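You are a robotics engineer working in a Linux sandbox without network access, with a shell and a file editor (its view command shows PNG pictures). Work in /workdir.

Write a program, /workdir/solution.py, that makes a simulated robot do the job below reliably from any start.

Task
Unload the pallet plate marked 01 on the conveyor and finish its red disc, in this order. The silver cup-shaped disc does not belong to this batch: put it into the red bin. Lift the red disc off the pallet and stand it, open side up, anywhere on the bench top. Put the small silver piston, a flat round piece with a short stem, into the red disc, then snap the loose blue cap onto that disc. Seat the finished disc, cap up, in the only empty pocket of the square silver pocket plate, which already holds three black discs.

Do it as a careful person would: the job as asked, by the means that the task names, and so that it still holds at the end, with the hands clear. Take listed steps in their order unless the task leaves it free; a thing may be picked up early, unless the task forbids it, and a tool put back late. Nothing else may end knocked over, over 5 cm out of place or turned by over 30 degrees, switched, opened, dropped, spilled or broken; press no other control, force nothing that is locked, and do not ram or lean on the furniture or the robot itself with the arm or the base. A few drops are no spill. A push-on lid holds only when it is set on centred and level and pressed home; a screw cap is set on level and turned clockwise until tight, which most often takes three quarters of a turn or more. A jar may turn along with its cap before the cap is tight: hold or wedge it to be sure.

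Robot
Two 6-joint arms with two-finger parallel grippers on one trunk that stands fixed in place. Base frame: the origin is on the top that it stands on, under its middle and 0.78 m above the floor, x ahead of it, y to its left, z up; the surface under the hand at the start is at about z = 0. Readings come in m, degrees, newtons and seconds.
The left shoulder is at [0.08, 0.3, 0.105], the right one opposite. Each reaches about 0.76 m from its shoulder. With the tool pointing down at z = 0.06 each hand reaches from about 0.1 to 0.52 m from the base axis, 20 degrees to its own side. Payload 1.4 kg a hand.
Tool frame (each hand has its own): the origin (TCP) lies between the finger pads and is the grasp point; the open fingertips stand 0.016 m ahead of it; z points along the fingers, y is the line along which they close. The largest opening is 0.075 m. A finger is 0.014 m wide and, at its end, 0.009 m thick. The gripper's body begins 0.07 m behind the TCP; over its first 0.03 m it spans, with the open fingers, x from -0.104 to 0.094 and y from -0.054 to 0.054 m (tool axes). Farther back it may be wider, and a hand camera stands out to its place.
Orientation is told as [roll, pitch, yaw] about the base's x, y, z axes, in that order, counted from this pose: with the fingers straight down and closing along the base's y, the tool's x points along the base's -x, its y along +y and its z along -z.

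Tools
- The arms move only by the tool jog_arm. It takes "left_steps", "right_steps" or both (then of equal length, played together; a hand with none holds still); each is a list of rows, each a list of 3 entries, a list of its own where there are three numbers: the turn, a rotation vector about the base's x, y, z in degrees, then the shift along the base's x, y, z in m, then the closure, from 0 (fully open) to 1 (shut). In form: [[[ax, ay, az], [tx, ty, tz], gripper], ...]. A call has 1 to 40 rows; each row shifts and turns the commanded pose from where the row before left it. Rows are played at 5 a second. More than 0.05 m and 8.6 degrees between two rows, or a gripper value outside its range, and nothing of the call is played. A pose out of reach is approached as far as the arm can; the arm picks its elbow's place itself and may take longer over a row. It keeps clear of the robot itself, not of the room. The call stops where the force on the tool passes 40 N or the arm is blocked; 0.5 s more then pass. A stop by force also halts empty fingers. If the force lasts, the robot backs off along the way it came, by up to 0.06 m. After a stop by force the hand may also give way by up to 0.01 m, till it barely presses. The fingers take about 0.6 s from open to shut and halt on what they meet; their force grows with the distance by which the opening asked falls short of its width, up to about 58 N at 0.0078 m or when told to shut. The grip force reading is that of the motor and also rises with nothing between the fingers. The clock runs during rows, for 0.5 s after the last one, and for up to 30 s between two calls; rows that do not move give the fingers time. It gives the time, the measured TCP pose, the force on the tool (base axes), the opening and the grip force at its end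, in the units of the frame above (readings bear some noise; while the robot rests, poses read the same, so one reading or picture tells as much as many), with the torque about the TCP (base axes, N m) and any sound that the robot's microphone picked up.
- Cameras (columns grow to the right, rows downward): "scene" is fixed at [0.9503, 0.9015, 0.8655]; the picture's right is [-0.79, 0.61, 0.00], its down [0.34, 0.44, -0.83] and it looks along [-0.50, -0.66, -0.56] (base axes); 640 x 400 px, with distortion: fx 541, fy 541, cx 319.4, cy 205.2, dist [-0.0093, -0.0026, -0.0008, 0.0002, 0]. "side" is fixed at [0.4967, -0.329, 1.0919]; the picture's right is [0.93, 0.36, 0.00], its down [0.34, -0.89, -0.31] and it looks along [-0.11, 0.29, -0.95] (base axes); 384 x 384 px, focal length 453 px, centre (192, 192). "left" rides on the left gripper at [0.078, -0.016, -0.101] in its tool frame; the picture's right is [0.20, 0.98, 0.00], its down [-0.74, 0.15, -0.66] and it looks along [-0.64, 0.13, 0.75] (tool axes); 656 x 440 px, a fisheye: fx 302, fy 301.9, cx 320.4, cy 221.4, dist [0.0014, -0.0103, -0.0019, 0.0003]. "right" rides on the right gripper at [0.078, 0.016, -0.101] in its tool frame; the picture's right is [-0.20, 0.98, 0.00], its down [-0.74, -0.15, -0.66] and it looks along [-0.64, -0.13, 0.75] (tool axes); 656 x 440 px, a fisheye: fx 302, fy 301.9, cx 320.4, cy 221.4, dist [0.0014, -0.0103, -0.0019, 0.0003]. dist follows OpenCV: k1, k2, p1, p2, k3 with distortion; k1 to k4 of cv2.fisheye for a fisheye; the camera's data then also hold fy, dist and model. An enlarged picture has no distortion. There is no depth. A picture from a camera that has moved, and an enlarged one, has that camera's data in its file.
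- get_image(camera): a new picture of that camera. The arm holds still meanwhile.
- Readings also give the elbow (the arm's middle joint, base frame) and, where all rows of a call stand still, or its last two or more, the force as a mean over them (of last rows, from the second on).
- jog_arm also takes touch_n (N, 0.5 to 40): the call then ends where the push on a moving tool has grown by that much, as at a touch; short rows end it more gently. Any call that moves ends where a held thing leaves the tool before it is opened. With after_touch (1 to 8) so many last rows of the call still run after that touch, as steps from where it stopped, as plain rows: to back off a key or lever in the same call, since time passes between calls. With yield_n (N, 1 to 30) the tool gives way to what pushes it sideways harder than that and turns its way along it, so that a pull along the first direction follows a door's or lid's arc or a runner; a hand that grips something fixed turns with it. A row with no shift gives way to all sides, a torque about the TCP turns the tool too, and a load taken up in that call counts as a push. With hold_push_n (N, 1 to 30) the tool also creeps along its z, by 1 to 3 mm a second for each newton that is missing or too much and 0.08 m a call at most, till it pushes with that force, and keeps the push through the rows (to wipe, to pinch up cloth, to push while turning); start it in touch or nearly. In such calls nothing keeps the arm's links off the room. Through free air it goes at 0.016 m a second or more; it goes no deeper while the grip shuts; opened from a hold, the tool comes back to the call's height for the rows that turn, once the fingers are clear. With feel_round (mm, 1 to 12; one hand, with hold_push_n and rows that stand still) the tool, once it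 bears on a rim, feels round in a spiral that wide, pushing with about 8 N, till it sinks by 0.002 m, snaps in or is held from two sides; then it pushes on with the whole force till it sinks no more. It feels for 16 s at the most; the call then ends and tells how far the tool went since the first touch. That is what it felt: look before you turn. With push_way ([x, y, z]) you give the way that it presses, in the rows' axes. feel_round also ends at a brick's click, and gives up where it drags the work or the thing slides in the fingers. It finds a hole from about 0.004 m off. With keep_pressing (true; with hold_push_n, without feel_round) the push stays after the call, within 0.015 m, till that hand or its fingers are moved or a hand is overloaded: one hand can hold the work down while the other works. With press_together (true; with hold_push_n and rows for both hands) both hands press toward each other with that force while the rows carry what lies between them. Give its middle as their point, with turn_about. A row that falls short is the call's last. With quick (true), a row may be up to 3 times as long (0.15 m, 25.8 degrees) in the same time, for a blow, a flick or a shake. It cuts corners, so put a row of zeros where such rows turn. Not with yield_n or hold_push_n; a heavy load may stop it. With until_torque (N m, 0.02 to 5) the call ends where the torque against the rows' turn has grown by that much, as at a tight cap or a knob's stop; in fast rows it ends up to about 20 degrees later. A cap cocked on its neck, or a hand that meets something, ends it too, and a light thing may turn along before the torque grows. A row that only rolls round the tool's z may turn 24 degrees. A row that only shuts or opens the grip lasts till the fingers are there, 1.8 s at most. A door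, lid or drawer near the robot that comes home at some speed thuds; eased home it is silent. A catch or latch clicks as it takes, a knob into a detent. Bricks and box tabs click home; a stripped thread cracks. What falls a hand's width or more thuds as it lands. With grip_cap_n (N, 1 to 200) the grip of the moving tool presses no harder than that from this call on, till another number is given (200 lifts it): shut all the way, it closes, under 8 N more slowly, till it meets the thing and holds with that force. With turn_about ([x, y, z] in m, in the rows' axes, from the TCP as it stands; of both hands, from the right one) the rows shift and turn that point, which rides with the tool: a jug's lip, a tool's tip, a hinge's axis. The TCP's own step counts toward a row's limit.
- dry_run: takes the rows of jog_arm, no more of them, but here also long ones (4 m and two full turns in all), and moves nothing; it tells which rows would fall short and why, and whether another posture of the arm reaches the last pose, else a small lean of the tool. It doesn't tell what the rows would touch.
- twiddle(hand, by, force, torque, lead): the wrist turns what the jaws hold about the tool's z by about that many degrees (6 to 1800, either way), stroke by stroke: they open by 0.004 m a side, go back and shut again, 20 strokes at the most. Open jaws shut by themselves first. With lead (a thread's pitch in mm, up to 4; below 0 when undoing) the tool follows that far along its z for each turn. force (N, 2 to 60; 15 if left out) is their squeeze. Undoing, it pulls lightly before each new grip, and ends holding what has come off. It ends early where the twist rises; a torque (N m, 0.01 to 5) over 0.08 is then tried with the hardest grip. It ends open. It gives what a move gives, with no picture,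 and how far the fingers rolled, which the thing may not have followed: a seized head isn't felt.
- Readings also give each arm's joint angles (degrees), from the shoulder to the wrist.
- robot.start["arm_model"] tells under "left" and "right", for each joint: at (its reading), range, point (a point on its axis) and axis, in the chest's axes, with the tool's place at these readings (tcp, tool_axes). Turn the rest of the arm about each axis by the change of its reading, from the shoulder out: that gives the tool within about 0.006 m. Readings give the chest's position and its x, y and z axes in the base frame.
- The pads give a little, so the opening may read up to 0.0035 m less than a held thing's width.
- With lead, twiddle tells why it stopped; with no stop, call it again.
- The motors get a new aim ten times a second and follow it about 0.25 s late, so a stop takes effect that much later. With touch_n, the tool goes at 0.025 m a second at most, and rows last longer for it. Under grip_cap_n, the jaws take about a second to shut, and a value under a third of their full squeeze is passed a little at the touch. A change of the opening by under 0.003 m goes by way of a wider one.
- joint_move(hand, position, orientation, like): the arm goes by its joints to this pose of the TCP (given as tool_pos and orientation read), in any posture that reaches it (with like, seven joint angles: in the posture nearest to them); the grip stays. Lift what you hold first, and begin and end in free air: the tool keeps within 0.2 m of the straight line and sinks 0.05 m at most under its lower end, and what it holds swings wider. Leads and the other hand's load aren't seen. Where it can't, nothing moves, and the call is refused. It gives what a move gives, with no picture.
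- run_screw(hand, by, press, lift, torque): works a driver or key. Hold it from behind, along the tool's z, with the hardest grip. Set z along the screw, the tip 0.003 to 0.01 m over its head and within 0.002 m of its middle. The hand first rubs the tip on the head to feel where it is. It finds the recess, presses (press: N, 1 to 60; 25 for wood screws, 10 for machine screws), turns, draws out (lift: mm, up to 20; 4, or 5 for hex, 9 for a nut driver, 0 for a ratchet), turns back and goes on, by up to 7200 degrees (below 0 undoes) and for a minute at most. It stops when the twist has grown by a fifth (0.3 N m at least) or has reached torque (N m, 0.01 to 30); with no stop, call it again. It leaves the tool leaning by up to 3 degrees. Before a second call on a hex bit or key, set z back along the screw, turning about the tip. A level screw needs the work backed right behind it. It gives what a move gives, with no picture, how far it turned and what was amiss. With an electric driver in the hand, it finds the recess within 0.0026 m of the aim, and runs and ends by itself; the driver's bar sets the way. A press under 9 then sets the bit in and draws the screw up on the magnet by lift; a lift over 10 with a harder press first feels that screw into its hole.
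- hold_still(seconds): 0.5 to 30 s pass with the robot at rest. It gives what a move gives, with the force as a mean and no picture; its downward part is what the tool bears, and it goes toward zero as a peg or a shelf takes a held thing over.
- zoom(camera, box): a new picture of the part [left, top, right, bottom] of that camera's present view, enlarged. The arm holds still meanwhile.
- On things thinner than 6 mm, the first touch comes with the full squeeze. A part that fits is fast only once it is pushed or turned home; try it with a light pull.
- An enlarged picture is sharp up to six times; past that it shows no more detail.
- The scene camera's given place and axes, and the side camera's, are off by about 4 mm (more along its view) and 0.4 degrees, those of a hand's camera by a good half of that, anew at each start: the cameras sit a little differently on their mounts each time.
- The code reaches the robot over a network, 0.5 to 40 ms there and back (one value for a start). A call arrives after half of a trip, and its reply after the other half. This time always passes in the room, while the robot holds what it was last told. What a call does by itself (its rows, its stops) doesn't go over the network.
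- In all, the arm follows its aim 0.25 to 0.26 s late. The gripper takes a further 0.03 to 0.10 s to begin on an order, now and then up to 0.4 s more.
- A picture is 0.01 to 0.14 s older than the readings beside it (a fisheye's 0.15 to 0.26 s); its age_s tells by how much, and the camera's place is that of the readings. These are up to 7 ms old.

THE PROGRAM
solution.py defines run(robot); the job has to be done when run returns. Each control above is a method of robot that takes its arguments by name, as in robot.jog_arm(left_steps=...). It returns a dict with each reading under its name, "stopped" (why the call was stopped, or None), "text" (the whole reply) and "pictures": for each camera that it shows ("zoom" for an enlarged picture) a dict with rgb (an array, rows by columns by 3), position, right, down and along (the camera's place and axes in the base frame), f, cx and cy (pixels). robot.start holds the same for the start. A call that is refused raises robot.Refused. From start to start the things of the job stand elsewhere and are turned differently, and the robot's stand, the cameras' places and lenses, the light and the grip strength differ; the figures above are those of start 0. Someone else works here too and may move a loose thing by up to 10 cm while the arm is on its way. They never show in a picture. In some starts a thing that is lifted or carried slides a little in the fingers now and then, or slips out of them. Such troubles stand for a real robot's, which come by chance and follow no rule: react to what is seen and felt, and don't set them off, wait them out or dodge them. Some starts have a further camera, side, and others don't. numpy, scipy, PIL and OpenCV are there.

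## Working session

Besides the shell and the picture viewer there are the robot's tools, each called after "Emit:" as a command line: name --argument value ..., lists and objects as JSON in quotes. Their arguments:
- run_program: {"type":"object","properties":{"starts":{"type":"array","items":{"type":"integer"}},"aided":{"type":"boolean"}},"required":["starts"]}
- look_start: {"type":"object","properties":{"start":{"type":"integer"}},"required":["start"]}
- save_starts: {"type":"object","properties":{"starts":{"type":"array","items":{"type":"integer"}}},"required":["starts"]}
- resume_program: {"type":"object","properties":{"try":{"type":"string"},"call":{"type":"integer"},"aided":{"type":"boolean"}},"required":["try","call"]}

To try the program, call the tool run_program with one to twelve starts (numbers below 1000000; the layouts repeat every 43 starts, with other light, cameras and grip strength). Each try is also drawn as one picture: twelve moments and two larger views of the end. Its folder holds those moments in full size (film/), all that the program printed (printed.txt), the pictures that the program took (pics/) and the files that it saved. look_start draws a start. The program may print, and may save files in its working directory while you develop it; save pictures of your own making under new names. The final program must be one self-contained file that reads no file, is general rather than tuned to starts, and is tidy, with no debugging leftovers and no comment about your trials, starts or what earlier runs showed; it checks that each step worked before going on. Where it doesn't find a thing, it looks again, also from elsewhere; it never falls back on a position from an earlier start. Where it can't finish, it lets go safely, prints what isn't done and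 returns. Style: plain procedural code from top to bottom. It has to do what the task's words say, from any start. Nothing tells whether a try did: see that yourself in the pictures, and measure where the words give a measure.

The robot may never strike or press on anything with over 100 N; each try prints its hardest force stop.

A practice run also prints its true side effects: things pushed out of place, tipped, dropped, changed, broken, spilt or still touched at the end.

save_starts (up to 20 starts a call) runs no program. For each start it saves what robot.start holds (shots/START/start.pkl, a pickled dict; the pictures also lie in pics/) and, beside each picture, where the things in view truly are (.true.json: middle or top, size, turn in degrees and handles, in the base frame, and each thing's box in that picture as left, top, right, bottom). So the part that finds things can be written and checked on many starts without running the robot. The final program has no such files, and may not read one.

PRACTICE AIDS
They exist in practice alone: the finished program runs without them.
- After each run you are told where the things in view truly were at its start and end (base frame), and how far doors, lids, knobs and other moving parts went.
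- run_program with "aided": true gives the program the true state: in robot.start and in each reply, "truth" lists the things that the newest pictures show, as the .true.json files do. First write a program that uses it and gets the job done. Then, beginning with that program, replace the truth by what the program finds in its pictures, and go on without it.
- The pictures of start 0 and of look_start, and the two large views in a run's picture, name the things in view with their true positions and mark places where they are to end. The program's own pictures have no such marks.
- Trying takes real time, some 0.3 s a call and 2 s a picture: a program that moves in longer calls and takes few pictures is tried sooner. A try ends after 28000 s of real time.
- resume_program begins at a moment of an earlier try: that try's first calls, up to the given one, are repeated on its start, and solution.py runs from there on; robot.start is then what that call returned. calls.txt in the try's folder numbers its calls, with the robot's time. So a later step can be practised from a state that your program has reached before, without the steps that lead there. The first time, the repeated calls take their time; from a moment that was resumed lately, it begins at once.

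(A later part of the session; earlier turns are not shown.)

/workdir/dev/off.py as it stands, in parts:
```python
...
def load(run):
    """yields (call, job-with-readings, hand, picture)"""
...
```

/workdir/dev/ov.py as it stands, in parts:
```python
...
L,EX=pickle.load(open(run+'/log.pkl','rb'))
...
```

Emit:
run_program --starts '[125,168,297,340,383,193]' --aided true

```text
start 125: the program ran to its end; ended at 465 s after 389 calls; force stops 0; side effects: none; picture: runs/054_start125/film.png
truly, at the start (base frame, m): disc middle [0.564, -0.015, 0.161], turned 0.0 degrees; rejects bin middle [0.39, -0.117, 0.025], turned 22.0 degrees; disc middle [0.564, 0.111, 0.161], turned 0.0 degrees; work bench top [0.225, 0.4, 0.0], turned 0.0 degrees; piston middle [0.131, 0.204, 0.008], turned -79.0 degrees; silver plate second pocket top [0.31, 0.123, 0.008], turned 0.0 degrees; conveyor stop button middle [0.432, 0.399, 0.06], slid to -0.0 (shut 0.0, open 0.004); emergency stop middle [0.49, 0.399, 0.081], slid to 0.0 (shut 0.0, open 0.008); conveyor start button middle [0.432, 0.438, 0.06], slid to -0.0 (shut 0.0, open 0.004); cap middle [0.376, 0.123, 0.031], turned 0.0 degrees; belt speed dial middle [0.441, 0.485, 0.064], turned to 0.0 degrees (shut -45.0, open 45.0); disc middle [0.376, 0.123, 0.019], turned 0.0 degrees; parts scale middle [0.588, -0.35, 0.009], turned 0.0 degrees; pocket plate middle [0.343, 0.09, 0.008], turned 0.0 degrees; disc middle [0.376, 0.057, 0.019], turned 0.0 degrees; destination switch middle [0.443, 0.553, 0.064], turned to -45.0 degrees (shut -45.0, open 45.0)
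truly, at the end (base frame, m): disc middle [0.375, -0.11, 0.016], turned -3.0 degrees; rejects bin middle [0.39, -0.117, 0.025], turned 22.0 degrees; disc middle [0.309, 0.123, 0.021], turned -19.0 degrees; work bench top [0.225, 0.4, 0.0], turned 0.0 degrees; piston middle [0.309, 0.123, 0.021], turned -112.0 degrees; silver plate second pocket top [0.31, 0.123, 0.008], turned 0.0 degrees; disc tray middle [0.265, 0.55, 0.008], turned 0.0 degrees; conveyor start button middle [0.432, 0.438, 0.06], slid to -0.0 (shut 0.0, open 0.004); conveyor stop button middle [0.432, 0.399, 0.06], slid to -0.0 (shut 0.0, open 0.004); belt speed dial middle [0.441, 0.485, 0.064], turned to 0.0 degrees (shut -45.0, open 45.0); destination switch middle [0.443, 0.553, 0.064], turned to -45.0 degrees (shut -45.0, open 45.0); emergency stop middle [0.49, 0.399, 0.081], slid to 0.0 (shut 0.0, open 0.008); main switch middle [0.496, 0.553, 0.064], turned to 90.0 degrees (shut 0.0, open 90.0); pallet gate middle [0.471, 0.65, 0.135], slid to 0.0 (shut 0.0, open 0.024); cap middle [0.309, 0.123, 0.033], turned 30.0 degrees; measure button middle [0.336, 0.76, 0.027], slid to -0.0 (shut 0.0, open 0.004)
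truly, parts that move: conveyor stop button slides from 0 (shut) to 4 (open) mm: -0 at the start, -0 to -0 on the way, -0 at the end; emergency stop slides from 0 (shut) to 8 (open) mm: 0 at the start, 0 to 0 on the way, 0 at the end; conveyor start button slides from 0 (shut) to 4 (open) mm: -0 at the start, -0 to -0 on the way, -0 at the end; belt speed dial turns from -45 (shut) to 45 (open) degrees: 0 at the start, 0 to 0 on the way, 0 at the end; destination switch turns from -45 (shut) to 45 (open) degrees: -45 at the start, -45 to -45 on the way, -45 at the end; parts scale tare button slides from 0 (shut) to 2 (open) mm: -0 at the start, -0 to -0 on the way, -0 at the end; main switch turns from 0 (shut) to 90 (open) degrees: 90 at the start, 90 to 90 on the way, 90 at the end; pallet gate slides from 0 (shut) to 24 (open) mm: 0 at the start, 0 to 0 on the way, 0 at the end

start 168: the program ran to its end; ended at 388 s after 260 calls; force stops 0; side effects: none; picture: runs/054_start168/film.png
truly, at the start (base frame, m): disc middle [0.564, -0.015, 0.161], turned 0.0 degrees; rejects bin middle [0.39, -0.117, 0.025], turned 22.0 degrees; disc middle [0.564, 0.111, 0.161], turned 0.0 degrees; work bench top [0.225, 0.4, 0.0], turned 0.0 degrees; piston middle [0.131, 0.204, 0.008], turned -79.0 degrees; silver plate second pocket top [0.31, 0.123, 0.008], turned 0.0 degrees; conveyor stop button middle [0.432, 0.399, 0.06], slid to -0.0 (shut 0.0, open 0.004); emergency stop middle [0.49, 0.399, 0.081], slid to 0.0 (shut 0.0, open 0.008); conveyor start button middle [0.432, 0.438, 0.06], slid to -0.0 (shut 0.0, open 0.004); cap middle [0.376, 0.123, 0.031], turned 0.0 degrees; belt speed dial middle [0.441, 0.485, 0.064], turned to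 0.0 degrees (shut -45.0, open 45.0); disc middle [0.376, 0.123, 0.019], turned 0.0 degrees; parts scale middle [0.588, -0.35, 0.009], turned 0.0 degrees; pocket plate middle [0.343, 0.09, 0.008], turned 0.0 degrees; disc middle [0.376, 0.057, 0.019], turned 0.0 degrees; destination switch middle [0.443, 0.553, 0.064], turned to -45.0 degrees (shut -45.0, open 45.0)
truly, at the end (base frame, m): disc middle [0.386, -0.108, 0.016], turned -21.0 degrees; rejects bin middle [0.39, -0.117, 0.025], turned 22.0 degrees; disc middle [0.309, 0.124, 0.021], turned -21.0 degrees; work bench top [0.225, 0.4, 0.0], turned 0.0 degrees; piston middle [0.309, 0.124, 0.021], turned -114.0 degrees; silver plate second pocket top [0.31, 0.123, 0.008], turned 0.0 degrees; disc tray middle [0.265, 0.55, 0.008], turned 0.0 degrees; conveyor start button middle [0.432, 0.438, 0.06], slid to -0.0 (shut 0.0, open 0.004); conveyor stop button middle [0.432, 0.399, 0.06], slid to -0.0 (shut 0.0, open 0.004); belt speed dial middle [0.441, 0.485, 0.064], turned to 0.0 degrees (shut -45.0, open 45.0); destination switch middle [0.443, 0.553, 0.064], turned to -45.0 degrees (shut -45.0, open 45.0); emergency stop middle [0.49, 0.399, 0.081], slid to 0.0 (shut 0.0, open 0.008); main switch middle [0.496, 0.553, 0.064], turned to 90.0 degrees (shut 0.0, open 90.0); pallet gate middle [0.471, 0.65, 0.135], slid to 0.0 (shut 0.0, open 0.024); cap middle [0.309, 0.124, 0.033], turned 29.0 degrees; measure button middle [0.336, 0.76, 0.027], slid to -0.0 (shut 0.0, open 0.004)
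truly, parts that move: conveyor stop button slides from 0 (shut) to 4 (open) mm: -0 at the start, -0 to -0 on the way, -0 at the end; emergency stop slides from 0 (shut) to 8 (open) mm: 0 at the start, 0 to 0 on the way, 0 at the end; conveyor start button slides from 0 (shut) to 4 (open) mm: -0 at the start, -0 to -0 on the way, -0 at the end; belt speed dial turns from -45 (shut) to 45 (open) degrees: 0 at the start, 0 to 0 on the way, 0 at the end; destination switch turns from -45 (shut) to 45 (open) degrees: -45 at the start, -45 to -45 on the way, -45 at the end; parts scale tare button slides from 0 (shut) to 2 (open) mm: -0 at the start, -0 to -0 on the way, -0 at the end; main switch turns from 0 (shut) to 90 (open) degrees: 90 at the start, 90 to 90 on the way, 90 at the end; pallet gate slides from 0 (shut) to 24 (open) mm: 0 at the start, 0 to 0 on the way, 0 at the end

start 297: the program ran to its end; ended at 372 s after 121 calls; force stops 0; side effects: none; picture: runs/054_start297/film.png
truly, at the start (base frame, m): disc middle [0.564, -0.015, 0.161], turned 0.0 degrees; rejects bin middle [0.39, -0.117, 0.025], turned 22.0 degrees; disc middle [0.564, 0.111, 0.161], turned 0.0 degrees; work bench top [0.225, 0.4, 0.0], turned 0.0 degrees; piston middle [0.131, 0.204, 0.008], turned -79.0 degrees; silver plate second pocket top [0.31, 0.123, 0.008], turned 0.0 degrees; conveyor stop button middle [0.432, 0.399, 0.06], slid to -0.0 (shut 0.0, open 0.004); emergency stop middle [0.49, 0.399, 0.081], slid to 0.0 (shut 0.0, open 0.008); conveyor start button middle [0.432, 0.438, 0.06], slid to -0.0 (shut 0.0, open 0.004); cap middle [0.376, 0.123, 0.031], turned 0.0 degrees; belt speed dial middle [0.441, 0.485, 0.064], turned to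 0.0 degrees (shut -45.0, open 45.0); disc middle [0.376, 0.123, 0.019], turned 0.0 degrees; parts scale middle [0.588, -0.35, 0.009], turned 0.0 degrees; pocket plate middle [0.343, 0.09, 0.008], turned 0.0 degrees; destination switch middle [0.443, 0.553, 0.064], turned to -45.0 degrees (shut -45.0, open 45.0); disc middle [0.376, 0.057, 0.019], turned 0.0 degrees
truly, at the end (base frame, m): disc middle [0.563, -0.015, 0.161], turned 0.0 degrees; rejects bin middle [0.39, -0.117, 0.025], turned 22.0 degrees; disc middle [0.564, 0.111, 0.161], turned 0.0 degrees; work bench top [0.225, 0.4, 0.0], turned 0.0 degrees; piston middle [0.131, 0.204, 0.008], turned -79.0 degrees; silver plate second pocket top [0.31, 0.123, 0.008], turned 0.0 degrees; disc tray middle [0.265, 0.55, 0.008], turned 0.0 degrees; conveyor start button middle [0.432, 0.438, 0.06], slid to -0.0 (shut 0.0, open 0.004); conveyor stop button middle [0.432, 0.399, 0.06], slid to -0.0 (shut 0.0, open 0.004); belt speed dial middle [0.441, 0.485, 0.064], turned to 0.0 degrees (shut -45.0, open 45.0); destination switch middle [0.443, 0.553, 0.064], turned to -45.0 degrees (shut -45.0, open 45.0); emergency stop middle [0.49, 0.399, 0.081], slid to 0.0 (shut 0.0, open 0.008); main switch middle [0.496, 0.553, 0.064], turned to 90.0 degrees (shut 0.0, open 90.0); pallet gate middle [0.471, 0.65, 0.135], slid to 0.0 (shut 0.0, open 0.024); measure button middle [0.336, 0.76, 0.027], slid to -0.0 (shut 0.0, open 0.004); cap middle [0.376, 0.123, 0.031], turned 0.0 degrees
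truly, parts that move: conveyor stop button slides from 0 (shut) to 4 (open) mm: -0 at the start, -0 to -0 on the way, -0 at the end; emergency stop slides from 0 (shut) to 8 (open) mm: 0 at the start, 0 to 0 on the way, 0 at the end; conveyor start button slides from 0 (shut) to 4 (open) mm: -0 at the start, -0 to -0 on the way, -0 at the end; belt speed dial turns from -45 (shut) to 45 (open) degrees: 0 at the start, 0 to 0 on the way, 0 at the end; destination switch turns from -45 (shut) to 45 (open) degrees: -45 at the start, -45 to -45 on the way, -45 at the end; parts scale tare button slides from 0 (shut) to 2 (open) mm: -0 at the start, -0 to -0 on the way, -0 at the end; main switch turns from 0 (shut) to 90 (open) degrees: 90 at the start, 90 to 90 on the way, 90 at the end; pallet gate slides from 0 (shut) to 24 (open) mm: 0 at the start, 0 to 0 on the way, 0 at the end
Not done: put the silver disc into the red bin
Not done: stand the red disc on the bench
Not done: put the piston into the red disc
Not done: snap the loose cap onto the red disc
Not done: seat the finished disc in the empty pocket

start 340: the program ran to its end; ended at 395 s after 265 calls; force stops 0; side effects: none; picture: runs/054_start340/film.png
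truly, at the start (base frame, m): disc middle [0.564, -0.015, 0.161], turned 0.0 degrees; rejects bin middle [0.39, -0.117, 0.025], turned 22.0 degrees; disc middle [0.564, 0.111, 0.161], turned 0.0 degrees; work bench top [0.225, 0.4, 0.0], turned 0.0 degrees; piston middle [0.131, 0.204, 0.008], turned -79.0 degrees; silver plate second pocket top [0.31, 0.123, 0.008], turned 0.0 degrees; conveyor stop button middle [0.432, 0.399, 0.06], slid to -0.0 (shut 0.0, open 0.004); emergency stop middle [0.49, 0.399, 0.081], slid to 0.0 (shut 0.0, open 0.008); conveyor start button middle [0.432, 0.438, 0.06], slid to -0.0 (shut 0.0, open 0.004); cap middle [0.376, 0.123, 0.031], turned 0.0 degrees; belt speed dial middle [0.441, 0.485, 0.064], turned to 0.0 degrees (shut -45.0, open 45.0); disc middle [0.376, 0.123, 0.019], turned 0.0 degrees; parts scale middle [0.588, -0.35, 0.009], turned 0.0 degrees; pocket plate middle [0.343, 0.09, 0.008], turned 0.0 degrees; disc middle [0.376, 0.057, 0.019], turned 0.0 degrees; destination switch middle [0.443, 0.553, 0.064], turned to -45.0 degrees (shut -45.0, open 45.0)
truly, at the end (base frame, m): disc middle [0.38, -0.127, 0.016], turned 0.0 degrees; rejects bin middle [0.39, -0.117, 0.025], turned 22.0 degrees; disc middle [0.309, 0.123, 0.021], turned -21.0 degrees; work bench top [0.225, 0.4, 0.0], turned 0.0 degrees; piston middle [0.309, 0.123, 0.021], turned -113.0 degrees; silver plate second pocket top [0.31, 0.123, 0.008], turned 0.0 degrees; disc tray middle [0.265, 0.55, 0.008], turned 0.0 degrees; conveyor start button middle [0.432, 0.438, 0.06], slid to -0.0 (shut 0.0, open 0.004); conveyor stop button middle [0.432, 0.399, 0.06], slid to -0.0 (shut 0.0, open 0.004); belt speed dial middle [0.441, 0.485, 0.064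], turned to 0.0 degrees (shut -45.0, open 45.0); destination switch middle [0.443, 0.553, 0.064], turned to -45.0 degrees (shut -45.0, open 45.0); emergency stop middle [0.49, 0.399, 0.081], slid to 0.0 (shut 0.0, open 0.008); main switch middle [0.496, 0.553, 0.064], turned to 90.0 degrees (shut 0.0, open 90.0); pallet gate middle [0.471, 0.65, 0.135], slid to 0.0 (shut 0.0, open 0.024); cap middle [0.309, 0.123, 0.033], turned 31.0 degrees; measure button middle [0.336, 0.76, 0.027], slid to -0.0 (shut 0.0, open 0.004)
truly, parts that move: conveyor stop button slides from 0 (shut) to 4 (open) mm: -0 at the start, -0 to -0 on the way, -0 at the end; emergency stop slides from 0 (shut) to 8 (open) mm: 0 at the start, 0 to 0 on the way, 0 at the end; conveyor start button slides from 0 (shut) to 4 (open) mm: -0 at the start, -0 to -0 on the way, -0 at the end; belt speed dial turns from -45 (shut) to 45 (open) degrees: 0 at the start, 0 to 0 on the way, 0 at the end; destination switch turns from -45 (shut) to 45 (open) degrees: -45 at the start, -45 to -45 on the way, -45 at the end; parts scale tare button slides from 0 (shut) to 2 (open) mm: -0 at the start, -0 to -0 on the way, -0 at the end; main switch turns from 0 (shut) to 90 (open) degrees: 90 at the start, 90 to 90 on the way, 90 at the end; pallet gate slides from 0 (shut) to 24 (open) mm: 0 at the start, 0 to 0 on the way, 0 at the end

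start 383: the program ran to its end; ended at 374 s after 250 calls; force stops 0; side effects: none; picture: runs/054_start383/film.png
truly, at the start (base frame, m): disc middle [0.564, -0.015, 0.161], turned 0.0 degrees; rejects bin middle [0.39, -0.117, 0.025], turned 22.0 degrees; disc middle [0.564, 0.111, 0.161], turned 0.0 degrees; work bench top [0.225, 0.4, 0.0], turned 0.0 degrees; piston middle [0.131, 0.204, 0.008], turned -79.0 degrees; silver plate second pocket top [0.31, 0.123, 0.008], turned 0.0 degrees; conveyor stop button middle [0.432, 0.399, 0.06], slid to -0.0 (shut 0.0, open 0.004); emergency stop middle [0.49, 0.399, 0.081], slid to 0.0 (shut 0.0, open 0.008); conveyor start button middle [0.432, 0.438, 0.06], slid to -0.0 (shut 0.0, open 0.004); cap middle [0.376, 0.123, 0.031], turned 0.0 degrees; belt speed dial middle [0.441, 0.485, 0.064], turned to 0.0 degrees (shut -45.0, open 45.0); disc middle [0.376, 0.123, 0.019], turned 0.0 degrees; parts scale middle [0.588, -0.35, 0.009], turned 0.0 degrees; pocket plate middle [0.343, 0.09, 0.008], turned 0.0 degrees; destination switch middle [0.443, 0.553, 0.064], turned to -45.0 degrees (shut -45.0, open 45.0); disc middle [0.376, 0.057, 0.019], turned 0.0 degrees
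truly, at the end (base frame, m): disc middle [0.386, -0.127, 0.016], turned -13.0 degrees; rejects bin middle [0.39, -0.117, 0.025], turned 22.0 degrees; disc middle [0.309, 0.124, 0.021], turned -21.0 degrees; work bench top [0.225, 0.4, 0.0], turned 0.0 degrees; piston middle [0.308, 0.124, 0.021], turned -111.0 degrees; silver plate second pocket top [0.31, 0.123, 0.008], turned 0.0 degrees; disc tray middle [0.265, 0.55, 0.008], turned 0.0 degrees; conveyor start button middle [0.432, 0.438, 0.06], slid to -0.0 (shut 0.0, open 0.004); conveyor stop button middle [0.432, 0.399, 0.06], slid to -0.0 (shut 0.0, open 0.004); belt speed dial middle [0.441, 0.485, 0.064], turned to 0.0 degrees (shut -45.0, open 45.0); destination switch middle [0.443, 0.553, 0.064], turned to -45.0 degrees (shut -45.0, open 45.0); emergency stop middle [0.49, 0.399, 0.081], slid to 0.0 (shut 0.0, open 0.008); main switch middle [0.496, 0.553, 0.064], turned to 90.0 degrees (shut 0.0, open 90.0); pallet gate middle [0.471, 0.65, 0.135], slid to 0.0 (shut 0.0, open 0.024); cap middle [0.309, 0.124, 0.033], turned 27.0 degrees; measure button middle [0.336, 0.76, 0.027], slid to -0.0 (shut 0.0, open 0.004)
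truly, parts that move: conveyor stop button slides from 0 (shut) to 4 (open) mm: -0 at the start, -0 to -0 on the way, -0 at the end; emergency stop slides from 0 (shut) to 8 (open) mm: 0 at the start, 0 to 0 on the way, 0 at the end; conveyor start button slides from 0 (shut) to 4 (open) mm: -0 at the start, -0 to -0 on the way, -0 at the end; belt speed dial turns from -45 (shut) to 45 (open) degrees: 0 at the start, 0 to 0 on the way, 0 at the end; destination switch turns from -45 (shut) to 45 (open) degrees: -45 at the start, -45 to -45 on the way, -45 at the end; parts scale tare button slides from 0 (shut) to 2 (open) mm: -0 at the start, -0 to -0 on the way, -0 at the end; main switch turns from 0 (shut) to 90 (open) degrees: 90 at the start, 90 to 90 on the way, 90 at the end; pallet gate slides from 0 (shut) to 24 (open) mm: 0 at the start, 0 to 0 on the way, 0 at the end

start 193: the program ran to its end; ended at 290 s after 204 calls; force stops 0; side effects: none; picture: runs/054_start193/film.png
truly, at the start (base frame, m): disc middle [0.564, -0.165, 0.161], turned 0.0 degrees; rejects bin middle [0.418, -0.306, 0.025], turned 29.0 degrees; disc middle [0.564, -0.039, 0.161], turned 0.0 degrees; work bench top [0.225, 0.25, 0.0], turned 0.0 degrees; piston middle [0.175, 0.226, 0.008], turned -51.0 degrees; silver plate second pocket top [0.347, 0.049, 0.008], turned 0.0 degrees; conveyor start button middle [0.432, 0.288, 0.06], slid to -0.0 (shut 0.0, open 0.004); belt speed dial middle [0.441, 0.335, 0.064], turned to 0.0 degrees (shut -45.0, open 45.0); conveyor stop button middle [0.432, 0.249, 0.06], slid to -0.0 (shut 0.0, open 0.004); emergency stop middle [0.49, 0.249, 0.081], slid to 0.0 (shut 0.0, open 0.008); destination switch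 middle [0.443, 0.403, 0.064], turned to -45.0 degrees (shut -45.0, open 45.0); main switch middle [0.496, 0.403, 0.064], turned to 90.0 degrees (shut 0.0, open 90.0); disc tray middle [0.265, 0.4, 0.008], turned 0.0 degrees; pallet gate middle [0.471, 0.5, 0.135], slid to 0.0 (shut 0.0, open 0.024); cap middle [0.25, -0.144, 0.004], turned 0.0 degrees; cap middle [0.413, 0.049, 0.031], turned 0.0 degrees
truly, at the end (base frame, m): disc middle [0.413, -0.304, 0.016], turned -13.0 degrees; rejects bin middle [0.418, -0.306, 0.025], turned 29.0 degrees; disc middle [0.347, 0.049, 0.021], turned 26.0 degrees; work bench top [0.225, 0.25, 0.0], turned 0.0 degrees; piston middle [0.347, 0.049, 0.021], turned -113.0 degrees; silver plate second pocket top [0.347, 0.049, 0.008], turned 0.0 degrees; disc tray middle [0.265, 0.4, 0.008], turned 0.0 degrees; destination switch middle [0.443, 0.403, 0.064], turned to -45.0 degrees (shut -45.0, open 45.0); pallet gate middle [0.471, 0.5, 0.135], slid to 0.0 (shut 0.0, open 0.024); measure button middle [0.336, 0.61, 0.027], slid to -0.0 (shut 0.0, open 0.004); belt speed dial middle [0.441, 0.335, 0.064], turned to 0.0 degrees (shut -45.0, open 45.0); conveyor start button middle [0.432, 0.288, 0.06], slid to -0.0 (shut 0.0, open 0.004); main switch middle [0.496, 0.403, 0.064], turned to 90.0 degrees (shut 0.0, open 90.0); conveyor stop button middle [0.432, 0.249, 0.06], slid to -0.0 (shut 0.0, open 0.004); emergency stop middle [0.49, 0.249, 0.081], slid to 0.0 (shut 0.0, open 0.008); press lever middle [0.435, 0.755, 0.32], turned to -0.0 degrees (shut 0.0, open 90.0)
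truly, parts that move: conveyor start button slides from 0 (shut) to 4 (open) mm: -0 at the start, -0 to -0 on the way, -0 at the end; belt speed dial turns from -45 (shut) to 45 (open) degrees: 0 at the start, 0 to 0 on the way, 0 at the end; conveyor stop button slides from 0 (shut) to 4 (open) mm: -0 at the start, -0 to -0 on the way, -0 at the end; emergency stop slides from 0 (shut) to 8 (open) mm: 0 at the start, 0 to 0 on the way, 0 at the end; destination switch turns from -45 (shut) to 45 (open) degrees: -45 at the start, -45 to -45 on the way, -45 at the end; main switch turns from 0 (shut) to 90 (open) degrees: 90 at the start, 90 to 90 on the way, 90 at the end; pallet gate slides from 0 (shut) to 24 (open) mm: 0 at the start, 0 to 0 on the way, 0 at the end; measure button slides from 0 (shut) to 4 (open) mm: -0 at the start, -0 to -0 on the way, -0 at the end
```

```bash
cd /workdir; python dev/sum.py 054 | sed -E 's/(blk )+/blk+ /g'; cut -c1-200 runs/054_start297/out.txt | head -110
```

```text
054_start125 19:DISCARD 43:risk1.1 52:STAND down 76:INSERT 80:risk1.1 blk+ 136:risk4.7 blk+ 142:risk6.1 152:reach 153:reach 153:BUMP-piston 155:INSERT blk+ 182:risk13.5 blk+ 208:risk15.5 209:reach 232:risk9.8 down tip8 313:SNAP cap5.7T 353:SEAT pk[3.8,-1.6,0.2]4.5 | 389 calls 796s
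054_start168 15:DISCARD 39:risk1.1 47:STAND down 70:INSERT 74:risk1.3 blk+ 87:risk3.5 down tip8 177:SNAP cap1.0F pressT 222:SEAT pk[3.8,-2.7,0.3]4.5 | 260 calls 705s
054_start193 12:DISCARD 43:STAND down 69:INSERT tip10 120:SNAP cap6.5F pressT 165:SEAT pk[0.3,3.0,0.9]4.41 | 204 calls 543s
054_start297 19:DISCARD 41:LOST-silver 41:DISCARD 63:reach 72:reach 89:reach 100:DISCARD 119:DISCARD 119:DISCARD 119:DISCARD | 121 calls 796s
054_start340 16:DISCARD 41:risk1.0 48:STAND down 74:INSERT 78:risk1.4 blk+ 89:risk2.2 down tip8 175:SNAP cap4.7T 222:SEAT pk[4.6,-2.2,1.2]4.5 | 265 calls 656s
054_start383 16:DISCARD 41:risk0.9 48:STAND down 75:INSERT 79:risk1.4 blk+ 88:risk2.2 down tip9 170:SNAP cap1.7F pressT 214:SEAT pk[0.5,-0.6,4.8]4.5 | 250 calls 664s
2 confirm left red disc on the pallet None [(0.36, [608.0, 139.0, 117.0])]
3    fit l red disc on the pallet 0.932 [576.1, 144.3, 127.0] ax [2.2, -3.9] d [-31.8, 5.5, 10.1] err [12, 33, -22] 0
3      -> [583.9, 130.6, 149.5] offset [0.0, -1.0, 0.0, -1.0, -2.2, -0.3, 0.0]
3 confirm left bin None [(0.91, [443.0, -121.0, 0.0])]
3    among 0.512
3 confirm left pocket None [(0.8, [325.0, 135.0, 8.0])]
4    fit l pocket 0.926 [322.6, 136.2, 13.8] ax [0.3, -0.8] d [-2.7, 1.2, 5.8] err [13, 13, 6] None
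4    empty [-0.15, -0.01, 0.0]
4      -> [325.8, 135.4, 9.7] offset [0.0, -1.0, 0.0, -1.0, -2.2, -0.3, 0.0]
4 confirm left cap None [(0.93, [236.0, -67.0, -3.0]), (0.13, [374.0, 140.0, 43.0])]
5    fit l cap 0.935 [234.9, -62.0, 1.0] ax [0.5, -0.2] d [-1.5, 4.9, 4.5] err [22, 8, 1] 0
5      -> [236.9, -63.5, 0.3] offset [0.0, -0.9, 0.0, -0.8, -2.7, -0.2, -0.0]
5 confirm left piston None [(0.56, [576.0, 42.0, 0.0]), (0.55, [571.0, -10.0, 0.0]), (0.52, [572.0, 110.0, 0.0])]
6    fit l piston 0.364 [631.1, 18.0, -34.2] ax [-1.7, 1.1] d [55.4, -23.6, -34.2] err [500, -186, -34] 0
7    fit l piston 0.295 [654.3, -52.6, -48.8] ax [1.1, 3.6] d [83.6, -43.0, -48.8] err [523, -257, -49] 0
8 confirm right piston None []
10 confirm left piston None [(0.51, [555.0, -12.0, 0.0])]
11    fit l piston 0.216 [476.0, 43.5, 59.0] ax [22.1, 7.7] d [-79.3, 55.4, 59.0] err [345, -161, 59] 0
12 confirm right piston None [(0.5, [417.0, 57.0, 0.0])]
13    fit r piston 0.136 [407.5, 47.8, 1.3] ax [-0.1, 1.0] d [-9.6, -9.3, 1.3] err [277, -156, 1] 0
15 confirm left piston None [(0.55, [560.0, 41.0, 0.0]), (0.54, [639.0, 113.0, 0.0]), (0.52, [559.0, 348.0, 0.0])]
16    fit l piston 0.409 [592.0, 13.6, -19.1] ax [5.2, -3.6] d [32.0, -27.1, -19.1] err [461, -190, -19] 0
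17    fit l piston 0.0 [611.2, 122.3, 19.4] ax [0.0, 0.0] d [-28.2, 9.3, 19.4] err [480, -82, 19] 0
18 confirm right piston None [(0.67, [131.0, 273.0, 0.0]), (0.52, [78.0, 285.0, 0.0]), (0.5, [572.0, -8.0, 0.0])]
19    fit r piston 0.898 [129.3, 231.2, 30.5] ax [-0.1, -3.9] d [-2.1, -41.4, 30.5] err [-2, 27, 30] 0
19      -> [126.8, 210.6, 1.4] offset [0.0, 0.9, 0.0, 1.0, 1.6, 1.2, -0.2]
19 ===== discard_silver_disc
21 plan left 40 [0] 0.26 0.11 
23 confirm left red disc on the pallet [583.9, 130.6, 149.5] [(0.94, [579.0, 115.0, 150.0])]
24    fit l red disc on the pallet 0.955 [579.5, 115.1, 149.8] ax [1.1, 0.3] d [0.6, 0.4, -0.5] err [15, 4, 1] 0
24      -> [583.8, 114.2, 149.4] offset [0.0, -0.5, 0.0, -0.8, -3.4, -0.2, -0.6]
25 plan left 40 [0] 0.261 0.111 
25 confirm left silver disc on the pallet None [(0.51, [588.0, -12.0, 149.0]), (0.34, [687.0, 42.0, 149.0]), (0.32, [696.0, 176.0, 149.0])]
26    fit l silver disc on the pallet 0.918 [583.4, -8.8, 152.0] ax [0.7, 0.1] d [-4.4, 2.9, 2.6] err [19, 6, 3] 0
26      -> [585.4, -9.1, 150.1] offset [0.0, -0.2, 0.0, -0.8, -3.7, -0.2, -1.0]
28 plan right 50 [0] 0.33 0.12 
30 confirm right red disc on the pallet [583.8, 114.2, 149.4] [(0.92, [561.0, 104.0, 147.0])]
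31    fit r red disc on the pallet 0.977 [565.3, 110.6, 144.6] ax [0.3, -0.6] d [4.6, 6.3, -2.9] err [1, 0, -4] 0
31      -> [566.0, 105.1, 148.2] offset [0.0, 0.4, 0.0, 0.9, 2.1, 2.0, -0.2]
31 confirm right silver disc on the pallet [585.4, -9.1, 150.1] [(0.49, [560.0, -23.0, 148.0])]
32    fit r silver disc on the pallet 0.761 [562.2, -21.8, 147.6] ax [-0.9, -0.8] d [2.2, 0.9, -0.6] err [-2, -7, -1] 0
32      -> [561.3, -23.0, 148.6] offset [0.0, 0.2, 0.0, 0.8, 2.4, 2.0, -0.3]
33 plan right 45 [0] 0.295 0.115 
35    fit r silver disc on the pallet 0.724 [558.4, -20.3, 148.2] ax [-1.5, -0.8] d [-2.8, 2.7, -0.4] err [-6, -5, -1] 0
35      -> [557.1, -21.1, 148.9] offset [0.0, 0.0, 0.0, 0.7, 2.7, 2.0, -0.3]
39 gripped silver disc 0.039 [17.1, 0.0, 25.2]
40       # stopped in row 4 (right hand): the held thing left the tool; the commanded pose is now the measured one
41 LOST silver disc 0.0
41 ===== discard_silver_disc
43 confirm left silver disc None [(0.54, [566.0, 112.0, 0.0]), (0.52, [426.0, 51.0, 0.0]), (0.52, [564.0, 22.0, 0.0])]
44    fit l silver disc 0.0 [542.4, 114.3, 22.8] ax [0.0, 0.0] d [-23.8, 2.7, 22.8] err [-22, 3, -126] 0
46    fit l silver disc 0.377 [424.9, 48.6, -9.4] ax [3.2, 1.0] d [-1.6, -2.2, -9.4] err [49, -8, -17] 0
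48 confirm right silver disc None []
50 confirm left silver disc None [(0.55, [547.0, 43.0, 0.0])]
51    fit l silver disc 0.145 [587.5, 12.3, -38.3] ax [5.0, 0.5] d [40.1, -31.1, -38.3] err [24, 27, -187] 0
53 confirm right silver disc None [(0.51, [653.0, -264.0, 0.0])]
54    fit r silver disc 0.152 [701.4, -264.7, -24.6] ax [4.3, -1.9] d [48.0, -1.1, -24.6] err [138, -250, -174] 0
57 confirm left silver disc None []
58 confirm right silver disc None [(0.67, [133.0, 197.0, 0.0]), (0.51, [538.0, -41.0, 0.0])]
59    fit r silver disc 0.297 [136.0, 305.5, -82.2] ax [-1.8, -7.8] d [2.7, 108.3, -82.2] err [-174, 248, -90] 0
61    fit r silver disc 0.152 [542.5, -31.3, -9.3] ax [-1.2, -2.2] d [4.2, 9.2, -9.3] err [-20, -16, -158] 0
63       # left hand out of reach, approached as far as the arm can: row 2 (row 2: joint 4 at its end (1 is at the shoulder); short by 0.007 m and 2.0 degrees)
64 confirm left silver disc None [(0.52, [658.0, 115.0, 0.0]), (0.52, [536.0, 41.0, 0.0])]
65    fit l silver disc 0.188 [552.7, 161.0, 62.8] ax [2.7, 1.3] d [-104.9, 45.7, 62.8] err [-11, 50, -86] 0
67    fit l silver disc 0.181 [573.6, 13.4, -32.7] ax [7.5, 5.2] d [37.2, -27.1, -32.7] err [11, 28, -182] 0
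69 confirm right silver disc None [(0.66, [134.0, 191.0, 0.0])]
70    fit r silver disc 0.348 [130.7, 354.9, -127.2] ax [-0.3, -14.0] d [-2.9, 163.6, -127.2] err [-179, 298, -135] 0
72       # left hand out of reach, approached as far as the arm can: row 2 (row 2: joint 4 at its end (1 is at the shoulder); short by 0.009 m and 3.0 degrees)
73 confirm left silver disc None [(0.52, [537.0, 39.0, 0.0]), (0.5, [555.0, 354.0, 0.0])]
74    fit l silver disc 0.08 [475.7, 87.1, 36.7] ax [6.5, -5.7] d [-61.2, 48.3, 36.7] err [100, 30, 29] 0
76    fit l silver disc 0.254 [552.8, 357.1, 0.8] ax [1.0, -1.0] d [-2.1, 3.6, 0.8] err [-11, 246, -148] 0
78 confirm right silver disc None [(0.61, [132.0, 189.0, 0.0]), (0.5, [536.0, -41.0, 0.0])]
79    fit r silver disc 0.413 [124.6, 334.2, -114.0] ax [1.3, -11.6] d [-7.9, 145.0, -114.0] err [-185, 277, -122] 0
81    fit r silver disc 0.145 [575.4, -20.3, -40.0] ax [3.1, -5.0] d [39.8, 20.4, -40.0] err [12, -5, -189] 0
84 confirm left silver disc None []
85 confirm right silver disc None []
87 confirm left silver disc None []
88 confirm right silver disc None []
89       # left hand out of reach, approached as far as the arm can: row 6 (row 6: joint 4 at its end (1 is at the shoulder); short by 0.011 m and 3.0 degrees)
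90 confirm left silver disc None [(0.55, [564.0, 43.0, 0.0]), (0.5, [560.0, 103.0, 0.0])]
91    fit l silver disc 0.181 [543.9, 47.8, 23.1] ax [-4.2, -0.3] d [-19.9, 4.4, 23.1] err [-19, 63, -126] 0
93    fit l silver disc 0.0 [523.8, 109.7, 31.2] ax [0.0, 0.0] d [-36.2, 6.5, 31.2] err [-40, -1, -118] 0
95 confirm right silver disc None [(0.53, [622.0, -422.0, 0.0])]
96    fit r silver disc 0.312 [654.9, -430.3, -30.4] ax [2.7, -0.0] d [33.2, -8.2, -30.4] err [92, -415, -179] 0
99 confirm left silver disc None []
100 confirm right silver disc None []
100 ===== discard_silver_disc
102 confirm left silver disc None [(0.55, [563.0, 42.0, 0.0]), (0.55, [565.0, -8.0, 0.0]), (0.52, [428.0, 47.0, 0.0])]
103    fit l silver disc 0.152 [547.3, 47.9, 18.1] ax [0.6, -1.2] d [-16.0, 5.9, 18.1] err [-16, 63, -131] 0
105    fit l silver disc 0.203 [591.5, -12.1, -9.3] ax [-0.3, -1.8] d [26.1, -3.7, -9.3] err [28, 3, -158] 0
107 confirm right silver disc None []
109 confirm left silver disc None [(0.58, [400.0, 46.0, 0.0])]
110    fit l silver disc 0.522 [433.6, 20.5, -45.3] ax [5.7, 4.2] d [33.3, -25.8, -45.3] err [58, -36, -53] 0
112 confirm right silver disc None [(0.5, [648.0, -256.0, 0.0])]
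113    fit r silver disc 0.138 [623.8, -257.5, 2.5] ax [2.8, 0.3] d [-24.7, -1.6, 2.5] err [61, -243, -147] 0
116 confirm left silver disc None [(0.51, [559.0, 356.0, 0.0])]
117    fit l silver disc 0.246 [572.3, 357.3, -0.9] ax [0.1, 0.3] d [13.7, 1.2, -0.9] err [8, 246, -150] 0
118    fit l tipped silver disc 0.746 [596.6, 338.3, 5.8] ax [-2.4, 57.2] d [38.0, -17.9, 5.8] err [33, 227, -143] 0
118    silver [-0.67, -0.04, -0.0]
118    face True 89.446
119 ===== discard_silver_disc
119 ===== discard_silver_disc
119 ===== discard_silver_disc
121 real 796.241 cpu 293.386
```

```bash
cd /workdir; python - <<'EOF'
import glob,pickle,numpy as np
for run in sorted(glob.glob('runs/0[3-5]*')):
    try: L=pickle.load(open(run+'/log.pkl','rb'))[0]; T=open(run+'/out.txt').read().split('\n')
    except Exception: continue
    g=[(int(l.split()[0]),' '.join(l.split()[2:4]).split(' 0')[0]) for l in T if ' gripped ' in l]
    for n,(name,k,r) in enumerate(L):
        if n and 'left the tool' in (r.get('text') or ''):
            gg=[x for x in g if x[0]<n]
            if not gg: continue
            c,what=gg[-1]; hand='left' if 'left_steps' in k else 'right'
            if L[n][1][hand+'_steps'][-1][2]<0.99: continue
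            p0=np.array(L[c][2][hand+'_tool_pos']); p=np.array(r[hand+'_tool_pos'])
            print(run[5:],n,what,'calls',n-c,'t %.1f'%(r['time_s']-L[c][2]['time_s']),'moved',np.round((p-p0)*1e3).astype(int).tolist(),'z',round(p[2]*1e3))
EOF
python dev/ov.py runs/054_start297 116,118 2 1
```

```text
030_start20 36 red disc calls 3 t 10.4 moved [-340, -162, -69] z 100
032_start20 31 red disc calls 3 t 6.6 moved [-298, 49, -55] z 114
033_start11 31 silver disc calls 4 t 6.2 moved [-217, -104, -56] z 127
033_start16 57 red disc calls 3 t 5.8 moved [-198, -143, -25] z 153
034_start16 89 piston calls 3 t 6.3 moved [5, -90, 99] z 125
034_start19 194 finished disc calls 1 t 3.6 moved [0, 0, 29] z 61
034_start19 222 finished disc calls 4 t 8.9 moved [131, 21, 76] z 108
034_start23 59 red disc calls 3 t 6.5 moved [-251, 57, -52] z 120
034_start29 90 piston calls 4 t 6.0 moved [-144, -180, 92] z 126
035_start35 45 silver disc calls 4 t 6.4 moved [-191, -52, -33] z 142
035_start37 195 finished disc calls 1 t 2.2 moved [1, 0, 29] z 58
035_start39 64 red disc calls 3 t 7.5 moved [-321, 17, -53] z 110
035_start39 215 piston calls 7 t 15.1 moved [75, -137, 15] z 53
039_start64 211 finished disc calls 2 t 4.8 moved [-9, -12, 63] z 107
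041_start3 37 silver disc calls 4 t 8.3 moved [-39, -179, -66] z 116
041_start3 85 red disc calls 4 t 8.2 moved [-310, 2, -73] z 113
041_start3 262 cap calls 4 t 5.7 moved [-103, -17, 101] z 123
041_start51 60 red disc calls 4 t 7.5 moved [-353, -114, -50] z 121
043_start58 144 cap calls 4 t 6.1 moved [-51, 142, 86] z 104
044_start65 46 silver disc calls 17 t 34.3 moved [46, -185, -1] z 199
045_start66 32 silver disc calls 2 t 4.1 moved [-52, -32, 31] z 214
045_start67 33 silver disc calls 4 t 6.1 moved [-190, -90, -34] z 160
045_start67 118 piston calls 9 t 11.9 moved [-21, -212, 79] z 102
045_start67 195 cap calls 2 t 4.3 moved [0, -1, 87] z 114
045_start69 58 red disc calls 4 t 7.3 moved [-349, -135, -52] z 130
048_start126 36 silver disc calls 4 t 6.6 moved [-238, -137, -56] z 126
049_start105 34 silver disc calls 2 t 3.8 moved [-55, -29, 37] z 217
049_start105 115 red disc calls 9 t 14.9 moved [-342, -83, -120] z 64
049_start106 64 red disc calls 4 t 6.4 moved [-239, -172, -39] z 136
049_start107 61 red disc calls 4 t 8.0 moved [-350, -23, -55] z 116
049_start107 94 piston calls 4 t 6.7 moved [-9, -270, 84] z 118
050_start112 36 silver disc calls 4 t 5.9 moved [-80, -159, -60] z 126
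050_start112 449 finished disc calls 4 t 7.2 moved [187, 177, 83] z 122
050_start114 58 red disc calls 4 t 7.8 moved [-300, -7, -52] z 121
050_start119 30 silver disc calls 2 t 3.7 moved [-59, -27, 32] z 207
051_start112 41 silver disc calls 8 t 9.9 moved [-100, -162, -91] z 96
054_start297 40 silver disc calls 1 t 2.1 moved [-1, 0, 16] z 207
2
```

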